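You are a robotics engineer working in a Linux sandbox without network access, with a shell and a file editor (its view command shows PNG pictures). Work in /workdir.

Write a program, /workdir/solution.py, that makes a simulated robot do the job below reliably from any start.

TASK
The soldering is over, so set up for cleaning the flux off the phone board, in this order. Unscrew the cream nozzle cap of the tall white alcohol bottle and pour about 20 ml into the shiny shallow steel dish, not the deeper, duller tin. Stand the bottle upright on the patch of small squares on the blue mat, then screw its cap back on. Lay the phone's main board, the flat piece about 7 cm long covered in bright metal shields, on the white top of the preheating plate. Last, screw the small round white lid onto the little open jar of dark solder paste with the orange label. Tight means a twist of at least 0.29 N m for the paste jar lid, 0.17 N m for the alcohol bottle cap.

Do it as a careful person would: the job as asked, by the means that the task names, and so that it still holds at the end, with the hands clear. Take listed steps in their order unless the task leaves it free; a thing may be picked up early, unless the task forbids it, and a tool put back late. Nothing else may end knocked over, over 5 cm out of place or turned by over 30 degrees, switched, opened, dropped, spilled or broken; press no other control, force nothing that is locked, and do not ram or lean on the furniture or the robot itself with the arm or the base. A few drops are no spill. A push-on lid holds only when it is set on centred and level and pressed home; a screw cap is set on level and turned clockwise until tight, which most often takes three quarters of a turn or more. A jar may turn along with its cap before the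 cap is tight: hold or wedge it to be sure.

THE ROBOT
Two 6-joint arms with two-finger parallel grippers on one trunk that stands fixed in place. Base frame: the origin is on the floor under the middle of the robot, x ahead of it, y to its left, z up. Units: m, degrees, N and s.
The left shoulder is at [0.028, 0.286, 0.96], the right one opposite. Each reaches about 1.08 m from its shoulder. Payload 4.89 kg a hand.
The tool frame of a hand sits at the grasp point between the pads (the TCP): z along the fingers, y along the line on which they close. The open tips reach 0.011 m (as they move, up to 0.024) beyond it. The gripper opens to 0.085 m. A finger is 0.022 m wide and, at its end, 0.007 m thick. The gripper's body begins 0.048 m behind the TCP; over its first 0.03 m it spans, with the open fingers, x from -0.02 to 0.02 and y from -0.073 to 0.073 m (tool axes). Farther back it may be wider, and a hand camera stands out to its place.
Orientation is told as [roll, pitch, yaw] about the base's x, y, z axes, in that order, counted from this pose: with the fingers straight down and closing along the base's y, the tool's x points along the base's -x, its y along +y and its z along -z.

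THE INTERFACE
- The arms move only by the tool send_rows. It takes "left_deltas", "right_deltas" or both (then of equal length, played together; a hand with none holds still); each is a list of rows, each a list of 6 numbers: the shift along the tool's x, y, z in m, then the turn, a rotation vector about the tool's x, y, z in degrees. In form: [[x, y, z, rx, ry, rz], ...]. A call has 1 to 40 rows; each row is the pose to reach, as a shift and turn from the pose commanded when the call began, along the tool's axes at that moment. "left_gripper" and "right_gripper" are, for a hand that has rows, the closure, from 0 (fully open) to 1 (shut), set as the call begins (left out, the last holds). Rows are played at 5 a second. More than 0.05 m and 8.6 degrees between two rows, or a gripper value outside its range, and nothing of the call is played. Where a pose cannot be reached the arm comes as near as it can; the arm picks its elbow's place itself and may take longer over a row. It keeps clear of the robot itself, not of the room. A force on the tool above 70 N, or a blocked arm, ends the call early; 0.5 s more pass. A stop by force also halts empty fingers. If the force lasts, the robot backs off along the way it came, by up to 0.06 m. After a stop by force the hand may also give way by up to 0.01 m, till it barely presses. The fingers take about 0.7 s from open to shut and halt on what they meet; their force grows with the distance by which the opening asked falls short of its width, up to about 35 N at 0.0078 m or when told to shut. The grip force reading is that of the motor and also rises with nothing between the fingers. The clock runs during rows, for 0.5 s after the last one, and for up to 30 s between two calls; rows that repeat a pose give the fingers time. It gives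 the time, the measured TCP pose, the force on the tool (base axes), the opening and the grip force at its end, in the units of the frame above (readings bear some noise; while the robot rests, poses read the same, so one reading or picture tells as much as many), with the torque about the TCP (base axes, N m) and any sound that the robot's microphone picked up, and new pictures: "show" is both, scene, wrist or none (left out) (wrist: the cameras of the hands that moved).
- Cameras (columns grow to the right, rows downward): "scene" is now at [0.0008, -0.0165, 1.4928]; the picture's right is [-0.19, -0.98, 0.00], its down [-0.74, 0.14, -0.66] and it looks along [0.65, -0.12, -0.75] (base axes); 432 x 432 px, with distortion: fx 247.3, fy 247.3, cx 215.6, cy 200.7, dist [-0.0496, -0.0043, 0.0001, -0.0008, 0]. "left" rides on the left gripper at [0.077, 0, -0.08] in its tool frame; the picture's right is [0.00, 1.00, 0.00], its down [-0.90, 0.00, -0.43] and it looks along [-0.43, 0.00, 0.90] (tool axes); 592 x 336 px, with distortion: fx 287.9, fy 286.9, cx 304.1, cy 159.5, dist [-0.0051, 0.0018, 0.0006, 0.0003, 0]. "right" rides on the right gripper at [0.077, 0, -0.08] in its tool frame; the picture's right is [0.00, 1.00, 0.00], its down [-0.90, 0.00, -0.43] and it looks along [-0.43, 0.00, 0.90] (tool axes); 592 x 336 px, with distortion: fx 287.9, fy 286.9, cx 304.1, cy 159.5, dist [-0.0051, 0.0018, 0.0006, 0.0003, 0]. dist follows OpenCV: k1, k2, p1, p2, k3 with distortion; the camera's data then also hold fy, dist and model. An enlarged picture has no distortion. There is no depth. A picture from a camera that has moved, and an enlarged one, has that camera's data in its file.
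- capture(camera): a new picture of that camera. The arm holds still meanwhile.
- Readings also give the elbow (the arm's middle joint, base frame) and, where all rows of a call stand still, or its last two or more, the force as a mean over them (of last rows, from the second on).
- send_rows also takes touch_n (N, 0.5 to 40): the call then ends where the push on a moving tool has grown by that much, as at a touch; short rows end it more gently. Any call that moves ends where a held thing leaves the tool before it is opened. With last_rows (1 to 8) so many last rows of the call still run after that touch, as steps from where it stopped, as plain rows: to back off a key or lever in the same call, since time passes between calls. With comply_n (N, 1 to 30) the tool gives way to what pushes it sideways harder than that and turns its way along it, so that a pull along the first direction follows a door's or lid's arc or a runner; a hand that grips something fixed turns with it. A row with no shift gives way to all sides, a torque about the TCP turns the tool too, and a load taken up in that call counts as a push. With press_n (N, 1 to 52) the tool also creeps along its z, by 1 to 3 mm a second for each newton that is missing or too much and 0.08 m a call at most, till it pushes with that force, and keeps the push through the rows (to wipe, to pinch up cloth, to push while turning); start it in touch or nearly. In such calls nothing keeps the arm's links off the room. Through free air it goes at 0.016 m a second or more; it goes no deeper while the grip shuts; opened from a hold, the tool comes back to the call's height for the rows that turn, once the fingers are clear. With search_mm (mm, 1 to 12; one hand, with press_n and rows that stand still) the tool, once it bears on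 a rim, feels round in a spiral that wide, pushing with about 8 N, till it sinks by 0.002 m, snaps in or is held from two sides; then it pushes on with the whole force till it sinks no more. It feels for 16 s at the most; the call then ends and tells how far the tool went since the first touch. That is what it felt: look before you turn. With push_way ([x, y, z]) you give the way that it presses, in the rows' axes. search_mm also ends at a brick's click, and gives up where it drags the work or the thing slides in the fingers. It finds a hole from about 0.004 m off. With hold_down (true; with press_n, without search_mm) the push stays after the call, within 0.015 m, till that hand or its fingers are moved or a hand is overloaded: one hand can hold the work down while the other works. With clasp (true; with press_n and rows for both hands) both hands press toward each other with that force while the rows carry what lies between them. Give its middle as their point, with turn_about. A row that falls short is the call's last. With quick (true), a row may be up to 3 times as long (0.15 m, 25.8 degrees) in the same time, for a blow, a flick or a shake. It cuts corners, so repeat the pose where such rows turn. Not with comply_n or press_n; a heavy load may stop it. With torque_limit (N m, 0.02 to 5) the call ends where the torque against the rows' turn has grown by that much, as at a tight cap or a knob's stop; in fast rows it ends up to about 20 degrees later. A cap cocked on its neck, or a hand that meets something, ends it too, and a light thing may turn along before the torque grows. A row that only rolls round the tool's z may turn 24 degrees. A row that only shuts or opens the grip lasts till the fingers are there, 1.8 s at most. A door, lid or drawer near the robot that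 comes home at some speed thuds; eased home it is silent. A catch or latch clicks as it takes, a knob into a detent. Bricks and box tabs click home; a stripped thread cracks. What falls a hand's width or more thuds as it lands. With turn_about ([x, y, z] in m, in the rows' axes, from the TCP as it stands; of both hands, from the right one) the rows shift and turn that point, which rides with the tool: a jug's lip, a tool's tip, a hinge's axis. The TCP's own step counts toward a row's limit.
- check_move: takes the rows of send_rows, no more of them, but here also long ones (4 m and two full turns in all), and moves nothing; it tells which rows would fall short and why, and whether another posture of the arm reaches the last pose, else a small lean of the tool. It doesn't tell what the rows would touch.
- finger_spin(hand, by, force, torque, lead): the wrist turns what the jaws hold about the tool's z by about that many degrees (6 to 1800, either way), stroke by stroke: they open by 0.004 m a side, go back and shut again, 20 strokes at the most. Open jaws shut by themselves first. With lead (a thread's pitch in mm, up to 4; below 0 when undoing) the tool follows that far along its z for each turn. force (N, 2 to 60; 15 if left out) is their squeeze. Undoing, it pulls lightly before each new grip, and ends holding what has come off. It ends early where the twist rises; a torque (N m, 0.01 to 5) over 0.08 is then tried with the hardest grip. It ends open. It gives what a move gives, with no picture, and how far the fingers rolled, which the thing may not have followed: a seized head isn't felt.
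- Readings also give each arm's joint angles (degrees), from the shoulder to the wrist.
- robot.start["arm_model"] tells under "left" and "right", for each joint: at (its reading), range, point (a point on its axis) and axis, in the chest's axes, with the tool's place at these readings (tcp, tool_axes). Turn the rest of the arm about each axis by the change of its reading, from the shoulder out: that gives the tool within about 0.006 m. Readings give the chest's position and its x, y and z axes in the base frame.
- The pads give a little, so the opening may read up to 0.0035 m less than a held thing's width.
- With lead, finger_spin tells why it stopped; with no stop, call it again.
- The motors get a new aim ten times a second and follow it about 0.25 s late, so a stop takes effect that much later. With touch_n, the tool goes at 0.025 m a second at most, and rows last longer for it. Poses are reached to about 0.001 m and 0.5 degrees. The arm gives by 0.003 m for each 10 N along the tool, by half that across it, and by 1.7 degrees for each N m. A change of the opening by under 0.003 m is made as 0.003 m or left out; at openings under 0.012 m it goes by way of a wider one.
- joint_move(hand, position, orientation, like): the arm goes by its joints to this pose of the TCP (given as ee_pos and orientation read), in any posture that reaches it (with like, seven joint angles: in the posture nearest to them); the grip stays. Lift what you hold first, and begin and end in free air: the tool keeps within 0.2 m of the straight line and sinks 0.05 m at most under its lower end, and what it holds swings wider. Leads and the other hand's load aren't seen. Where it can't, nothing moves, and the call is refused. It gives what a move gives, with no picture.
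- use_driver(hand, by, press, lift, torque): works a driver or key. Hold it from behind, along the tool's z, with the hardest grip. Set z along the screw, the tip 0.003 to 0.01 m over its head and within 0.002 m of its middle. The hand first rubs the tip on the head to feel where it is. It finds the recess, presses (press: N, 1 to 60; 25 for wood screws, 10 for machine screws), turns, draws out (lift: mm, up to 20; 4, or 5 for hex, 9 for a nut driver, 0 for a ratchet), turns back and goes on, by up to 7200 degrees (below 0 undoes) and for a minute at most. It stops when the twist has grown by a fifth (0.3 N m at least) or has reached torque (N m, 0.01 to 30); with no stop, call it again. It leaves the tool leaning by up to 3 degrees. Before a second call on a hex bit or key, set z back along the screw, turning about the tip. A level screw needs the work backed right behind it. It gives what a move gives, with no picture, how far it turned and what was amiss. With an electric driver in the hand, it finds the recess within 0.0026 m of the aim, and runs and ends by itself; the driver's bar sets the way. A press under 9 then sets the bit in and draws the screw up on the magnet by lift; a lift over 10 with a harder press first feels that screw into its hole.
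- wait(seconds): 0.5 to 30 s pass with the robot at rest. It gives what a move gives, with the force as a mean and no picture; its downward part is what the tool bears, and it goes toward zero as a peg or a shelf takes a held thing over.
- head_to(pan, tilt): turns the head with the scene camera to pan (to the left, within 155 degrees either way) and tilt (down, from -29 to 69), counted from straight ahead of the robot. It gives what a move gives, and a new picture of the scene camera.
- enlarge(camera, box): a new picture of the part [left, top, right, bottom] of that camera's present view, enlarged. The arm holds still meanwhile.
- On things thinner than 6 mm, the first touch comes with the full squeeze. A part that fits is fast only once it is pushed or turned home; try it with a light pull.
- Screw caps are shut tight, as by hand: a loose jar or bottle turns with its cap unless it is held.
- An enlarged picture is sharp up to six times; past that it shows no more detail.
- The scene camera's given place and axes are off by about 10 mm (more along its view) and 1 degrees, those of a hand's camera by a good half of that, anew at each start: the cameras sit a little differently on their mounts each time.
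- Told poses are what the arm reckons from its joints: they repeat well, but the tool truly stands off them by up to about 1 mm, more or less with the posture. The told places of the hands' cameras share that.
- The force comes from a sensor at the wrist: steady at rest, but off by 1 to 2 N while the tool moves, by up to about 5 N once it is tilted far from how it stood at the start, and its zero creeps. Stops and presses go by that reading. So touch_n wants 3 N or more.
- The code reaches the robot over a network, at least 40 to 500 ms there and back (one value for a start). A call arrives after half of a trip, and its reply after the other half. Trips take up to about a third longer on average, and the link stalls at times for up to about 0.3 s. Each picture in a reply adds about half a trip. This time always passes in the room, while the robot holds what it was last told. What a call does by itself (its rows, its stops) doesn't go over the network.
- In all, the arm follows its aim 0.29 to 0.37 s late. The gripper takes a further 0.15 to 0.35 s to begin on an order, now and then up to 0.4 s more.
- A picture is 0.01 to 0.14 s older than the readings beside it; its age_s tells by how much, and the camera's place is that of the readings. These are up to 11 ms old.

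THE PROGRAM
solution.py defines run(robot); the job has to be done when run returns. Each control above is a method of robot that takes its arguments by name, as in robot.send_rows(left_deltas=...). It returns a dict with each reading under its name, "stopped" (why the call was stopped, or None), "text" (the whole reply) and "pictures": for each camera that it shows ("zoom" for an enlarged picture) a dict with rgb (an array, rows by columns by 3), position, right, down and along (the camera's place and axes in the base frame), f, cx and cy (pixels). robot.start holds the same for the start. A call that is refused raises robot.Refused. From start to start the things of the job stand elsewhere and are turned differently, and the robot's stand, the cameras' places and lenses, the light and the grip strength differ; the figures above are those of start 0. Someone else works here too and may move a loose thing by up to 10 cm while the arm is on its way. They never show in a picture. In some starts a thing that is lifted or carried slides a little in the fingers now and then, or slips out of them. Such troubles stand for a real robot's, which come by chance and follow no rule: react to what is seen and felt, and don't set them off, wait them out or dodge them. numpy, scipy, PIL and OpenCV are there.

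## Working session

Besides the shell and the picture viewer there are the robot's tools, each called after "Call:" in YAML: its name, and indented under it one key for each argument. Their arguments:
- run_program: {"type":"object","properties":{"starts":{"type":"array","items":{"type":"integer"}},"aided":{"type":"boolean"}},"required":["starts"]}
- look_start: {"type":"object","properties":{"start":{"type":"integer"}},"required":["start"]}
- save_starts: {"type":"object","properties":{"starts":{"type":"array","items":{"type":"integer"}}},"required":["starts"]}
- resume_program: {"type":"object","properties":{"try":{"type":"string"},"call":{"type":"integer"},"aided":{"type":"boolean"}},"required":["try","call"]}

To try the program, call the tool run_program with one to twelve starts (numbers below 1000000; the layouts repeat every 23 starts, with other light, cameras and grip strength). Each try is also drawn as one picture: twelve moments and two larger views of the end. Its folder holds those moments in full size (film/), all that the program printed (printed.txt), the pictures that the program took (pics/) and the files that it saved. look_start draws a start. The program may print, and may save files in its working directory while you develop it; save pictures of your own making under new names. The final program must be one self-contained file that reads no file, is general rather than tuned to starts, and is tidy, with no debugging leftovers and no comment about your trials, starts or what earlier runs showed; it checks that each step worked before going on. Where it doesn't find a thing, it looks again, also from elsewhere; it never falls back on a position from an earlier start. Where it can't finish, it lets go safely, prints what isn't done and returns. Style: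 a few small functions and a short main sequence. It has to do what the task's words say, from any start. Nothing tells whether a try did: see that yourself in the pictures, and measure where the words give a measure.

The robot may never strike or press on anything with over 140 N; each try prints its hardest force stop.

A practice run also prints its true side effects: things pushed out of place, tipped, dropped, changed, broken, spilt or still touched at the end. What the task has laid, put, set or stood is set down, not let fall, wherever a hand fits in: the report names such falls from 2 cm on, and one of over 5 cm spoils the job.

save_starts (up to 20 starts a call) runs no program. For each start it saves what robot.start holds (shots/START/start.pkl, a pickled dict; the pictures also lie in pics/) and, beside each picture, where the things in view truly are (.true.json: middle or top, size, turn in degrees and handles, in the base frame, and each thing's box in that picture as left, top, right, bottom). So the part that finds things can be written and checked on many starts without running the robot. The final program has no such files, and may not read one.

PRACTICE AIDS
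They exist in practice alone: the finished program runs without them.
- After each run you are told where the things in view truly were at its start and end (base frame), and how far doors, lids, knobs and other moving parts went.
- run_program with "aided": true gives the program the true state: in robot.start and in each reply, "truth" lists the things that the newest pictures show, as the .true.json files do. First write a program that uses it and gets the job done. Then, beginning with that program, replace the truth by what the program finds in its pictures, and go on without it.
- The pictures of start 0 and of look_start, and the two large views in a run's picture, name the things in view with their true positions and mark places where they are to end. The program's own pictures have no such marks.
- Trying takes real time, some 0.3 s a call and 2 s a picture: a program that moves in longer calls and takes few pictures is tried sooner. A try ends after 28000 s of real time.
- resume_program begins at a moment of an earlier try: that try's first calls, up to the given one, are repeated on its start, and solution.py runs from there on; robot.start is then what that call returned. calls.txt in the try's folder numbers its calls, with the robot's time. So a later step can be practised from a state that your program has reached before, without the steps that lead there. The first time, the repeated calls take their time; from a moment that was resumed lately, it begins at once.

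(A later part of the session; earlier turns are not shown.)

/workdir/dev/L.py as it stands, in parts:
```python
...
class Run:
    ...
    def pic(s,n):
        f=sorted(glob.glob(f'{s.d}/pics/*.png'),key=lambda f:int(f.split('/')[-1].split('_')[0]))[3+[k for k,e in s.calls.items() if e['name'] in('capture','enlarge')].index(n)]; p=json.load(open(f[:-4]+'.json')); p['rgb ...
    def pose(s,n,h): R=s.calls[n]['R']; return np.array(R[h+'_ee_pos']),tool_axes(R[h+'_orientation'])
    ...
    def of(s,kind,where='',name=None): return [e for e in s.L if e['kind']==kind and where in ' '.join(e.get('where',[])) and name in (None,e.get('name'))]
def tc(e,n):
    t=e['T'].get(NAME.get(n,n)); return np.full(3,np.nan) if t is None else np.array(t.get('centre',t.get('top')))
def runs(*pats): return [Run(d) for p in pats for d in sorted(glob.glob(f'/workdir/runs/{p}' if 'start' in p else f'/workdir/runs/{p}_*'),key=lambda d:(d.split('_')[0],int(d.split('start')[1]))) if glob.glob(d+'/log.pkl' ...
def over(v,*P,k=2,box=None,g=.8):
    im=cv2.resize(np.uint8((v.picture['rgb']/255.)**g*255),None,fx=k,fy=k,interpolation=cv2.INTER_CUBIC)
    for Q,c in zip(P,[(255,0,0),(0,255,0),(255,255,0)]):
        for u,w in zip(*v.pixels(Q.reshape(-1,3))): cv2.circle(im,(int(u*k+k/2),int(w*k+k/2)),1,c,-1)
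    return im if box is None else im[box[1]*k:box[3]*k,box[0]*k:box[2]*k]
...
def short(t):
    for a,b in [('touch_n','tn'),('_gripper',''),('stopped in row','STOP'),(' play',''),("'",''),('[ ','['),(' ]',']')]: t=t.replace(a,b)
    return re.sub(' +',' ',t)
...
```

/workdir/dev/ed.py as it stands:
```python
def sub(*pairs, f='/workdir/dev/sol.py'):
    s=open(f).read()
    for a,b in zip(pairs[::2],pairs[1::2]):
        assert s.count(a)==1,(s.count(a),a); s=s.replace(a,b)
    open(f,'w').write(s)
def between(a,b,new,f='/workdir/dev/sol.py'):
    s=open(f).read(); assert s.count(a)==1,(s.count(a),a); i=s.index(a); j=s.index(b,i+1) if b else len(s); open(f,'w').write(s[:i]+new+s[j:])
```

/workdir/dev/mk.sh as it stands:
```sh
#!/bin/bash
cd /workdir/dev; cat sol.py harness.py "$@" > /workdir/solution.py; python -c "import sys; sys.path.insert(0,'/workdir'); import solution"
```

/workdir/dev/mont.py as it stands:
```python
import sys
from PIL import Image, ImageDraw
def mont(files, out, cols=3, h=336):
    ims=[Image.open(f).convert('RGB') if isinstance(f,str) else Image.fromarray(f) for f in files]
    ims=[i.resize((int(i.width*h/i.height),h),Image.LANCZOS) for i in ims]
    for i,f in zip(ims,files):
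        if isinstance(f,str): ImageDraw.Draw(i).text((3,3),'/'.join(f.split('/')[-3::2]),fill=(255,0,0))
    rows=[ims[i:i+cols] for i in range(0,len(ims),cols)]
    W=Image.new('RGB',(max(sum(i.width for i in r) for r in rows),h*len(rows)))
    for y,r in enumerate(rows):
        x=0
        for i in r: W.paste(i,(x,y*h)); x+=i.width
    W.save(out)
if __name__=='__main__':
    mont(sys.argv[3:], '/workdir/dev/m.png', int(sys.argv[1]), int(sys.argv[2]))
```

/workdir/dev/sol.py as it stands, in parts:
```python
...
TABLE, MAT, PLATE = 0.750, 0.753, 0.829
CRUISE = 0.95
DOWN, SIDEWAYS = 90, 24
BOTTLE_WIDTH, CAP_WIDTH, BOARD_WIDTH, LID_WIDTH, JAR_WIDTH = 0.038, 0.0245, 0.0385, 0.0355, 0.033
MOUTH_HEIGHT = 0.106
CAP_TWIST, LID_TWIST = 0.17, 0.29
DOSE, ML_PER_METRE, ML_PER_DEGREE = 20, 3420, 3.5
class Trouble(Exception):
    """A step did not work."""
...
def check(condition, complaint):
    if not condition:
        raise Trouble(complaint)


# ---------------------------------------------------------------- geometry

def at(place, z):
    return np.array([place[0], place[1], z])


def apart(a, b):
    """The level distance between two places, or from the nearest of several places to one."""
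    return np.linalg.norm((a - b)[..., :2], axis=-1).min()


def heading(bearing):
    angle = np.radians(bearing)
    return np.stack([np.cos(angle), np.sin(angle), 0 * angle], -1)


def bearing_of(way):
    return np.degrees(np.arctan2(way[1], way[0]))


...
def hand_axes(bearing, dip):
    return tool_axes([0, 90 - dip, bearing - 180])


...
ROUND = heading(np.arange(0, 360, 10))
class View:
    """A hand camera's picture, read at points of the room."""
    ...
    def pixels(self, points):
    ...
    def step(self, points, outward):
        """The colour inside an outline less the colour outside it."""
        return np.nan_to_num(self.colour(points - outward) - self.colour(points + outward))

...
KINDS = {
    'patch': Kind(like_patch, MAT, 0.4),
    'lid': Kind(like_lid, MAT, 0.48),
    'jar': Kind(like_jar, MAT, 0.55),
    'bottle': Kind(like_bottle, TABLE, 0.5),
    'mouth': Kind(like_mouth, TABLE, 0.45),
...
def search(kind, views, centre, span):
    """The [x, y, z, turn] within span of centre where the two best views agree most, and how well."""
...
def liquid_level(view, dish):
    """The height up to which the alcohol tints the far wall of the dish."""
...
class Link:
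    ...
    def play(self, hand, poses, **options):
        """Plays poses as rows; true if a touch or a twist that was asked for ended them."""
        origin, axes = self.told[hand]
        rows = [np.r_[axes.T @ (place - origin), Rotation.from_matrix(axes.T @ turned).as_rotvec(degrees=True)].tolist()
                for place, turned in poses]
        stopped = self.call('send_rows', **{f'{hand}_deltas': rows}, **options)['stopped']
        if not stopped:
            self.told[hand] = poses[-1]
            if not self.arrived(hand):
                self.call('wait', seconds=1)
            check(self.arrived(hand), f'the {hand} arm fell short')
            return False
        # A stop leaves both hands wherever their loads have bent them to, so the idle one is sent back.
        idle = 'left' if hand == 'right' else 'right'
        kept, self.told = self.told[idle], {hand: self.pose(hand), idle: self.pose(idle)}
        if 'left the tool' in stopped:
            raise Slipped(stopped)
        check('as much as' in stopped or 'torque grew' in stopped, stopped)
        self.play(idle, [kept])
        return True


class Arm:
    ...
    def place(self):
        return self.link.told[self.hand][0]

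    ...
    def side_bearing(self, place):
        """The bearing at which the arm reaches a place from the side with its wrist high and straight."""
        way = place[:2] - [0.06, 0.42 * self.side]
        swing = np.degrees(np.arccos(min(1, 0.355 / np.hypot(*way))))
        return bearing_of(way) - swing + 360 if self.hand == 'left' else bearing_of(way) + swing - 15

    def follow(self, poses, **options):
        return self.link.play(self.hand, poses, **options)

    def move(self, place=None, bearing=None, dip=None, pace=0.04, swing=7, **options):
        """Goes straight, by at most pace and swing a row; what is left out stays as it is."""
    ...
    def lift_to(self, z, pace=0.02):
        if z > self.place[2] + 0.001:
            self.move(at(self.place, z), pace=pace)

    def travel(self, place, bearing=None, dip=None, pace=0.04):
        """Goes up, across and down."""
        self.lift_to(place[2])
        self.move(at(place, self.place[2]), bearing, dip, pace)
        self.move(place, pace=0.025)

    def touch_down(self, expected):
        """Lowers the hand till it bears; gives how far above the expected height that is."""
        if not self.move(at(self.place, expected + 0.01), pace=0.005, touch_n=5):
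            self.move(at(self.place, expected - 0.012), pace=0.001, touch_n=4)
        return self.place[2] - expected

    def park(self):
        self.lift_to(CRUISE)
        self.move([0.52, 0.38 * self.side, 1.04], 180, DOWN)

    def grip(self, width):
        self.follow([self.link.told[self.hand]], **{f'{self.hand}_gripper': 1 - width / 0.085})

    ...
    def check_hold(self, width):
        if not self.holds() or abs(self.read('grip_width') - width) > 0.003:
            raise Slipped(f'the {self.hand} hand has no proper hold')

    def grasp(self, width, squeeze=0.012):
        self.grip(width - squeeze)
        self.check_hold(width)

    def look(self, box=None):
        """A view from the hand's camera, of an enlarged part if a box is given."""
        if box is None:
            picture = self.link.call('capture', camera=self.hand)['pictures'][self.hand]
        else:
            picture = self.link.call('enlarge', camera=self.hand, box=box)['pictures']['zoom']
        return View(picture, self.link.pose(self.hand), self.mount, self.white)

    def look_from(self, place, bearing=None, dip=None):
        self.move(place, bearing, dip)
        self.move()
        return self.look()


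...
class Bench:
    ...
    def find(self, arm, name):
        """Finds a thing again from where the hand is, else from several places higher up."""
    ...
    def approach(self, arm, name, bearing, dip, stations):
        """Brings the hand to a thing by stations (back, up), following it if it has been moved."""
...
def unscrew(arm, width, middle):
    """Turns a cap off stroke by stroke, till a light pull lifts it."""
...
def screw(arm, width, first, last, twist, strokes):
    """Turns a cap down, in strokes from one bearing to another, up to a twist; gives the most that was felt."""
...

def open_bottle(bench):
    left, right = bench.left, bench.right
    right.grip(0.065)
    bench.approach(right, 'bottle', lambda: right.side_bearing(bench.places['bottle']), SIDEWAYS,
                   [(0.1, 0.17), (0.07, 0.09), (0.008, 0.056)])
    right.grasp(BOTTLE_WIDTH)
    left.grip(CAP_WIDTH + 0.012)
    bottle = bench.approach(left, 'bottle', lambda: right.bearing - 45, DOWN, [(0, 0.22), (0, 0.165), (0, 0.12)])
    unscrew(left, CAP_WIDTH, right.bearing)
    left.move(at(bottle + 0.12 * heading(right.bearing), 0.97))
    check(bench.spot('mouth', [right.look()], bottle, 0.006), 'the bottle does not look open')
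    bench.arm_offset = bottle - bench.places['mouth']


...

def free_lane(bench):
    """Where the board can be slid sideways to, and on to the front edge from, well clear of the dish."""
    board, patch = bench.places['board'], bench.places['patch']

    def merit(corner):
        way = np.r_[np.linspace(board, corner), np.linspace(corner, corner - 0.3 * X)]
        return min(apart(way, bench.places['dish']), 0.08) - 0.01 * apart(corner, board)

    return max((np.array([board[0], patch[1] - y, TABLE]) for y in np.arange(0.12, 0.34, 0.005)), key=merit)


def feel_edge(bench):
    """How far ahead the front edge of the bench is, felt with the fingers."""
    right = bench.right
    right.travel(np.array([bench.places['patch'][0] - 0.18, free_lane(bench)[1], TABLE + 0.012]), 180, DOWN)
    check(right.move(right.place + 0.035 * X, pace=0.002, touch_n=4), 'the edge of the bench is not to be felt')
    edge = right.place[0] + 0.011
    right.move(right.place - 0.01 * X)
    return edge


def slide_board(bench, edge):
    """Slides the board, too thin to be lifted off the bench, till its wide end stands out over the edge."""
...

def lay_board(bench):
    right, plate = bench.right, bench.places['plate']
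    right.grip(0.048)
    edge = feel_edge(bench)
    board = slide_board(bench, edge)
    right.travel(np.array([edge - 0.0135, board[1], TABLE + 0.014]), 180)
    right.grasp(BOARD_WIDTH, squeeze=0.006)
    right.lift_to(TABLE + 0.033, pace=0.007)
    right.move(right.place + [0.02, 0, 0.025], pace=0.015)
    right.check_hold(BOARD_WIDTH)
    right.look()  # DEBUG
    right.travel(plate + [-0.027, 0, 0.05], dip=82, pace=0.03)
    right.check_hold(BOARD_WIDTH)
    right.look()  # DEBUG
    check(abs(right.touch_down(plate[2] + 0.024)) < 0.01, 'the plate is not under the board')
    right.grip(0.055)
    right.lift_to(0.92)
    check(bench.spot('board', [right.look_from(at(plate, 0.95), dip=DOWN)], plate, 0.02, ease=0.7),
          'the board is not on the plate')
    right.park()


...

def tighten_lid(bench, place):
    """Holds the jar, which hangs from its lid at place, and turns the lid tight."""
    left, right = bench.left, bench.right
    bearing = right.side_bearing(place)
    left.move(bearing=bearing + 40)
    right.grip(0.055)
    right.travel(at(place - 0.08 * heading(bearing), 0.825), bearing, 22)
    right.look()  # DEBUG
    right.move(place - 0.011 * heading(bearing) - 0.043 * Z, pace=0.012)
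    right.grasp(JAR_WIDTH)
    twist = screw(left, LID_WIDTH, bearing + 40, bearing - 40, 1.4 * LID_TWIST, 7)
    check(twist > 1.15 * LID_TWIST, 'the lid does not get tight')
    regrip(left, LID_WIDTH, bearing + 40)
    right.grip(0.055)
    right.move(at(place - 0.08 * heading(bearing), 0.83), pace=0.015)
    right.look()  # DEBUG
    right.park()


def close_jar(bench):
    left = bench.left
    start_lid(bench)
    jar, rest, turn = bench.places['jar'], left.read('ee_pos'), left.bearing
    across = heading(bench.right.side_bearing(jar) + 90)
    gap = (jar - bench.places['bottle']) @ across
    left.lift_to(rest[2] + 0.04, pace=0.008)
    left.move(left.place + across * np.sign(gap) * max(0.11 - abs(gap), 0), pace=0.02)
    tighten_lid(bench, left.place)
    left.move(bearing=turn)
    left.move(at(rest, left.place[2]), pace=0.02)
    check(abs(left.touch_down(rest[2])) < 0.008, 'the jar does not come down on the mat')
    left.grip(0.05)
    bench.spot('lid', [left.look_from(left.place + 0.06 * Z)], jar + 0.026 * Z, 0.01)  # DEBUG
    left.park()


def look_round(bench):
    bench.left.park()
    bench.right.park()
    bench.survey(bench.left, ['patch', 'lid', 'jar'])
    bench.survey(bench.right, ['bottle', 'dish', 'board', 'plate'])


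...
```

```bash
cd /workdir/dev && python - <<'E'
from ed import *
sub('''        raise Trouble(complaint)

''','''        raise Trouble(complaint)


def persist(step, *arguments):
    """Begins a step anew, a few times, where a thing gets away from the fingers."""
    for _ in range(3):
        with suppress(Slipped):
            return step(*arguments)
    return step(*arguments)

''')
sub("true if a touch or a twist that was asked for ended them","true if a touch or a search that was asked for ended them",
"check('as much as' in stopped or 'torque grew' in stopped, stopped)","check('as much as was asked' in stopped or 'search_mm' in options, stopped)",
"""        return bearing_of(way) - swing + 360 if self.hand == 'left' else bearing_of(way) + swing - 15
""","""        if self.hand == 'left':
            return bearing_of(way) - swing + 360
        return max(bearing_of(way) + swing - 15, 180 - 200 * place[0])
""",
'''    def park(self):''','''    def feel_in(self):
        """Feels round with a held cap that bears on a rim till it sinks over it."""
        start = self.place
        self.follow([self.link.told[self.hand]] * 3, press_n=6, search_mm=5)
        if self.place[2] > start[2] - 0.002:
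            self.move(start)

    def park(self):''')
between("def open_bottle","def free_lane",'''def take_bottle(bench):
    right = bench.right
    right.grip(0.065)
    bench.approach(right, 'bottle', lambda: right.side_bearing(bench.places['bottle']), SIDEWAYS,
                   [(0.1, 0.17), (0.07, 0.09), (0.008, 0.056)])
    right.grasp(BOTTLE_WIDTH)


def open_bottle(bench):
    left, right = bench.left, bench.right
    persist(take_bottle, bench)
    left.grip(CAP_WIDTH + 0.012)
    bottle = bench.approach(left, 'bottle', lambda: right.bearing - 45, DOWN, [(0, 0.22), (0, 0.165), (0, 0.12)])
    unscrew(left, CAP_WIDTH, right.bearing)
    left.move(at(bottle + 0.12 * heading(right.bearing), 0.97))
    check(bench.spot('mouth', [right.look()], bottle, 0.006), 'the bottle does not look open')
    bench.arm_offset = bottle - bench.places['mouth']


def bottle_foot(arm):
    """Where the held bottle's foot is from the grasp point, in tool axes: it may slide in the fingers."""
    arm.check_hold(BOTTLE_WIDTH)
    upright = hand_axes(0, SIDEWAYS)
    view = View(arm.look().picture, (np.zeros(3), upright), arm.mount, arm.white)
    fits = [search(KINDS['mouth'], [view], np.array([0.008, 0, -drop]), 0.012) for drop in np.arange(0.05, 0.09, 0.002)]
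    foot, score = max(fits, key=lambda fit: fit[1])
    check(score > 0.3, 'the bottle does not sit right in the fingers')
    return upright.T @ foot[:3]


def pouring_pose(dish, foot, bearing, tilt):
    """The hand's pose that tips the bottle by tilt with its lip over the dish and its body clear of the rim."""
    lip = foot + hand_axes(0, SIDEWAYS).T @ [0.009, 0, MOUTH_HEIGHT]
    rise = max(MOUTH_HEIGHT * np.cos(np.radians(tilt)), 0) + 0.0105 * np.sin(np.radians(tilt))
    axes = hand_axes(bearing, SIDEWAYS + tilt)
    return dish - 0.008 * heading(bearing) + (0.047 + rise) * Z - axes @ lip, axes


def tip_bottle(arm, dish, tilt, rest=0):
    now, foot = arm.dip - SIDEWAYS, bottle_foot(arm)
    poses = [pouring_pose(dish, foot, arm.bearing, step) for step in np.linspace(now, tilt, int(abs(tilt - now) / 6) + 3)]
    arm.follow(poses + poses[-1:] * rest)


def line_up(bench):
    """Brings the bottle over the dish and the left camera beside it; gives the dish and its box in that camera."""
    left, right = bench.left, bench.right
    for _ in range(4):
        dish = bench.places['dish']
        bearing = left.side_bearing(dish + 0.2 * Y)
        left.travel(at(dish - 0.21 * heading(bearing), 0.97), bearing, SIDEWAYS)
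        bearing = right.side_bearing(dish)
        right.lift_to(TABLE + 0.1)
        right.travel(pouring_pose(dish, bottle_foot(right), bearing, 0)[0], bearing, pace=0.025)
        left.move(at(left.place, 0.835), pace=0.025)
        tip_bottle(right, dish, 40)
        seen = bench.find(left, 'dish')
        if apart(seen, dish) < 0.02 and left.place[2] < 0.9:
            u, v = left.look().pixels(seen + 0.02 * Z + 0.045 * np.r_[ROUND + 0.25 * Z, ROUND])
            return dish, [int(u.min()), max(int(v.min()), 0), int(u.max()), int(v.max())]
        tip_bottle(right, dish, 0)
    raise Trouble('the bottle could not be brought over the dish')


def pour(bench):
    """Tips the bottle in ever smaller steps till the level in the dish has risen by the dose."""
    left, right = bench.left, bench.right
    first_level, poured = None, 0
    for _ in range(3):
        (dish, box), tilt = line_up(bench), 50
        while tilt < 112 and bench.spot('dish', [view := left.look(box)], bench.places['dish'], 0.008, ease=0.7):
            level = liquid_level(view, bench.places['dish'])
            first_level = first_level or level
            poured = (level - first_level) * ML_PER_METRE
            if poured > DOSE - 1.5:
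                break
            tilt += np.clip((DOSE - poured) / ML_PER_DEGREE, 0.5, 3)
            tip_bottle(right, dish, tilt, rest=12)
        tip_bottle(right, dish, 0)
        liquid_level(left.look(box), bench.places['dish'])  # DEBUG
        if poured > DOSE - 1.5 or tilt >= 112:
            break
    check(poured > 0.8 * DOSE, f'only about {poured:.0f} ml went into the dish')


def stand_bottle(bench):
    """Stands the bottle where the patch leaves the hands most room, and holds it there."""
    left, right = bench.left, bench.right
    patch = bench.places['patch']
    left.lift_to(CRUISE)
    for _ in range(3):
        left.look_from(at(patch + 0.05 * Y, 0.98), 90, DOWN)
        others = np.array([bench.find(left, 'jar'), bench.find(left, 'lid'), bench.places['board']])
        left.park()
        spots = [patch + [x, -0.018, 0] for x in np.linspace(-0.058, 0.058, 21)]
        spot = max(spots, key=lambda s: min(0.11, apart(others, s)) - 0.05 * apart(s, patch))
        bearing = right.side_bearing(spot)
        axes = hand_axes(bearing, SIDEWAYS)
        right.travel(spot + 0.045 * Z - axes @ bottle_foot(right), bearing, pace=0.025)
        if abs(right.touch_down((spot - axes @ bottle_foot(right))[2])) < 0.006:
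            right.grip(BOTTLE_WIDTH + 0.008)
            right.move(spot - 0.008 * heading(bearing) + 0.056 * Z, pace=0.008)
            right.grasp(BOTTLE_WIDTH)
            return check(bench.spot('mouth', [right.look()], spot, 0.01), 'the bottle does not look upright')
        right.lift_to(MAT + 0.1)
    raise Trouble('there is no room on the patch')


def cap_bottle(bench):
    left, right = bench.left, bench.right
    bottle = bench.places['bottle'] = bench.places['mouth'] + bench.arm_offset
    left.travel(bottle + 0.15 * Z, right.bearing + 45, DOWN)
    left.check_hold(CAP_WIDTH)
    left.look(), right.look()  # DEBUG
    left.touch_down(bottle[2] + 0.124)
    left.feel_in()
    check(abs(left.place[2] - bottle[2] - 0.12) < 0.008, 'the cap does not go over the neck')
    twist = screw(left, CAP_WIDTH, right.bearing + 45, right.bearing - 45, 1.6 * CAP_TWIST, 7)
    check(twist > 1.15 * CAP_TWIST, 'the cap does not get tight')
    left.grip(0.04)
    left.park()
    right.grip(0.065)
    right.move(right.place - 0.07 * heading(right.bearing) + 0.035 * Z, pace=0.015)
    check(bench.spot('bottle', [right.look()], bottle, 0.008), 'the bottle does not stand with its cap on')
    right.lift_to(CRUISE)


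''')
between("def lay_board","def tighten_lid",'''def carry_board(bench, edge):
    """Takes the board by the end that stands out over the edge and lays it on the plate."""
    right, plate = bench.right, bench.places['plate']
    board = slide_board(bench, edge)
    right.travel(np.array([edge - 0.0135, board[1], TABLE + 0.014]), 180)
    right.grasp(BOARD_WIDTH, squeeze=0.006)
    right.lift_to(TABLE + 0.033, pace=0.007)
    right.move(right.place + [0.02, 0, 0.025], pace=0.015)
    right.check_hold(BOARD_WIDTH)
    right.look()  # DEBUG
    right.travel(plate + [-0.027, 0, 0.05], dip=82, pace=0.03)
    right.check_hold(BOARD_WIDTH)
    right.look()  # DEBUG
    right.touch_down(plate[2] + 0.024)


def lay_board(bench):
    right, plate = bench.right, bench.places['plate']
    edge = feel_edge(bench)
    for _ in range(4):
        with suppress(Slipped):
            carry_board(bench, edge)
        right.grip(0.055)
        right.lift_to(CRUISE)
        if bench.spot('board', [right.look_from(at(plate, CRUISE), 180, DOWN)], plate, 0.025):
            return right.park()
    raise Trouble('the board is not on the plate')


def start_lid(bench):
    """Sets the lid on the jar, turns it till its thread holds and lifts the jar by it."""
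    left = bench.left

    def away(name):
        return np.clip((bearing_of(bench.places[name] - bench.places['bottle']) + 30) % 360 - 30, 30, 270)

    left.grip(0.048)
    bench.approach(left, 'lid', lambda: away('lid'), DOWN, [(0, 0.19), (0, 0.07), (0, 0.0242)])
    left.grasp(LID_WIDTH, squeeze=0.003)
    for miss in (0, 0, 0.002, -0.002, 0.004, -0.004):
        jar = bench.approach(left, 'jar', lambda: away('jar') + 22, DOWN, [(0.035, 0.072), (0.02, 0.07)])
        left.check_hold(LID_WIDTH)
        left.move(at(jar + miss * heading(left.bearing), left.place[2]), pace=0.01)
        if abs(left.touch_down(jar[2] + 0.051)) < 0.006:
            left.grasp(LID_WIDTH)
            screw(left, LID_WIDTH, left.bearing, left.bearing - 45, LID_TWIST, 4)
            left.lift_to(jar[2] + 0.09, pace=0.008)
            if not bench.spot('jar', [left.look_from(left.place - 0.02 * heading(left.bearing))], jar, 0.012):
                return
    raise Trouble('the lid does not take on the jar')


''')
between("def close_jar","def look_round",'''def close_jar(bench):
    left = bench.left
    persist(start_lid, bench)
    jar, turn = bench.places['jar'], left.bearing
    across = heading(bench.right.side_bearing(jar) + 90)
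    gap = (jar - bench.places['bottle']) @ across
    left.move(at(jar + across * np.sign(gap) * max(0.11 - abs(gap), 0), left.place[2]), pace=0.02)
    tighten_lid(bench, left.place)
    left.move(bearing=turn)
    left.move(at(jar, left.place[2]), pace=0.02)
    check(abs(left.touch_down(jar[2] + 0.05)) < 0.008, 'the jar does not come down on the mat')
    left.grip(0.05)
    check(bench.spot('lid', [left.look_from(left.place + 0.06 * Z)], jar + 0.026 * Z, 0.01, ease=0.55),
          'the jar does not stand with its lid on')
    left.park()


''')
sub("    right = bench.right\n    right.travel(np.array([bench.places['patch'][0] - 0.18","    right = bench.right\n    right.grip(0.048)\n    right.travel(np.array([bench.places['patch'][0] - 0.18")
E
python - <<'E'
from L import *
import time
up=hand_axes(0,SIDEWAYS)
for r in runs('019','024'):
    for e in r.of('search',name='mouth'):
        n=e['views'][0][0]; v=View(r.pic(n),(np.zeros(3),up),*r.cal['right']); t=time.process_time()
        f,s=max((search(KINDS['mouth'],[v],np.array([.008,0,-d]),.012) for d in np.arange(.05,.09,.002)),key=lambda x:x[1])
        P,A=r.pose(n,'right'); tr=up@A.T@(tc(e,'bottle')-.053*Z-P)
        print(short(f"{r.id[9:]} {(f[:3]-tr)*1000} {s:.2f};"),end=' ')
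print(time.process_time()-t)
ims=[]
for r in runs('024_start3','024_start15'):
    for e in r.of('level')[-4:]:
        v=r.view(e['n']); d=[s for s in r.of('search',name='dish') if s['n']<=e['n']][-1]['found'][:3]; h=e['value']
        ims.append(over(v,d+heading(bearing_of(d-v.eye)+np.r_[-45:46:15])*(0.0318+.085*h)+h*Z,k=1))
mont(ims,'m.png',4,260)
E
```

```text
0 [0.1 -0.4 0.3] 0.66; 0 [1.9 0.7 -1.4] 0.93; 1 [-0.4 -1. 0.3] 0.73; 1 [-0.1 -0.5 -0.1] 0.97; 4 [-0.5 -0.4 0.3] 0.80; 4 [0.5 -0.2 -0.4] 0.80; 2 [1. -1. 0.] 0.84; 2 [1.4 -0.9 -0.2] 0.93; 3 [0.9 0.4 -0.3] 0.95; 3 [0. -0.2 -0.2] 0.96; 8 [1.5 -0.6 0.] 0.70; 8 [1.6 -1.7 -1.6] 0.81; 9 [-0.1 0.4 -0.] 0.94; 9 [0.4 -0.4 0.2] 0.95; 15 [-0.9 0.2 0.5] 0.77; 21 [-1.1 -0.1 2.3] 0.73; 21 [-0.4 0.4 0.3] 0.89; 0.20864813000000026
```

View /workdir/dev/m.png

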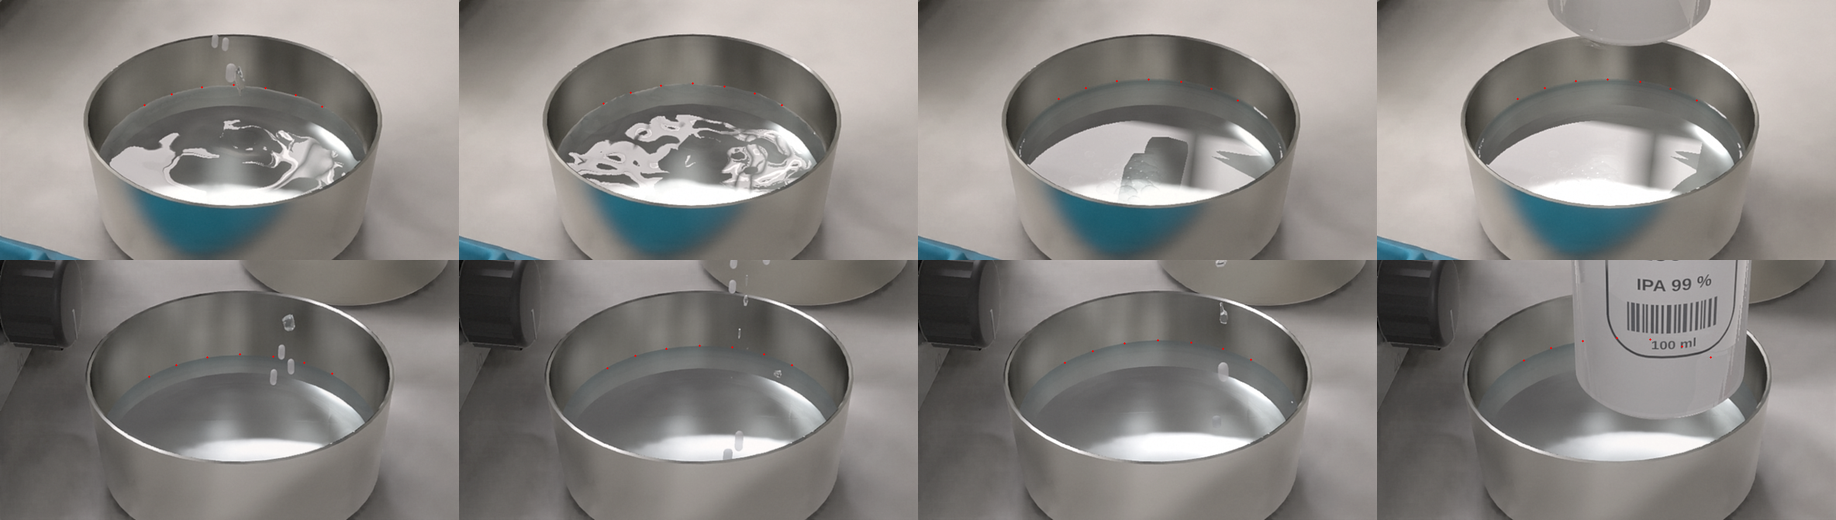

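```bash
cd /workdir/dev && ./mk.sh
```

```text
(no output)
```

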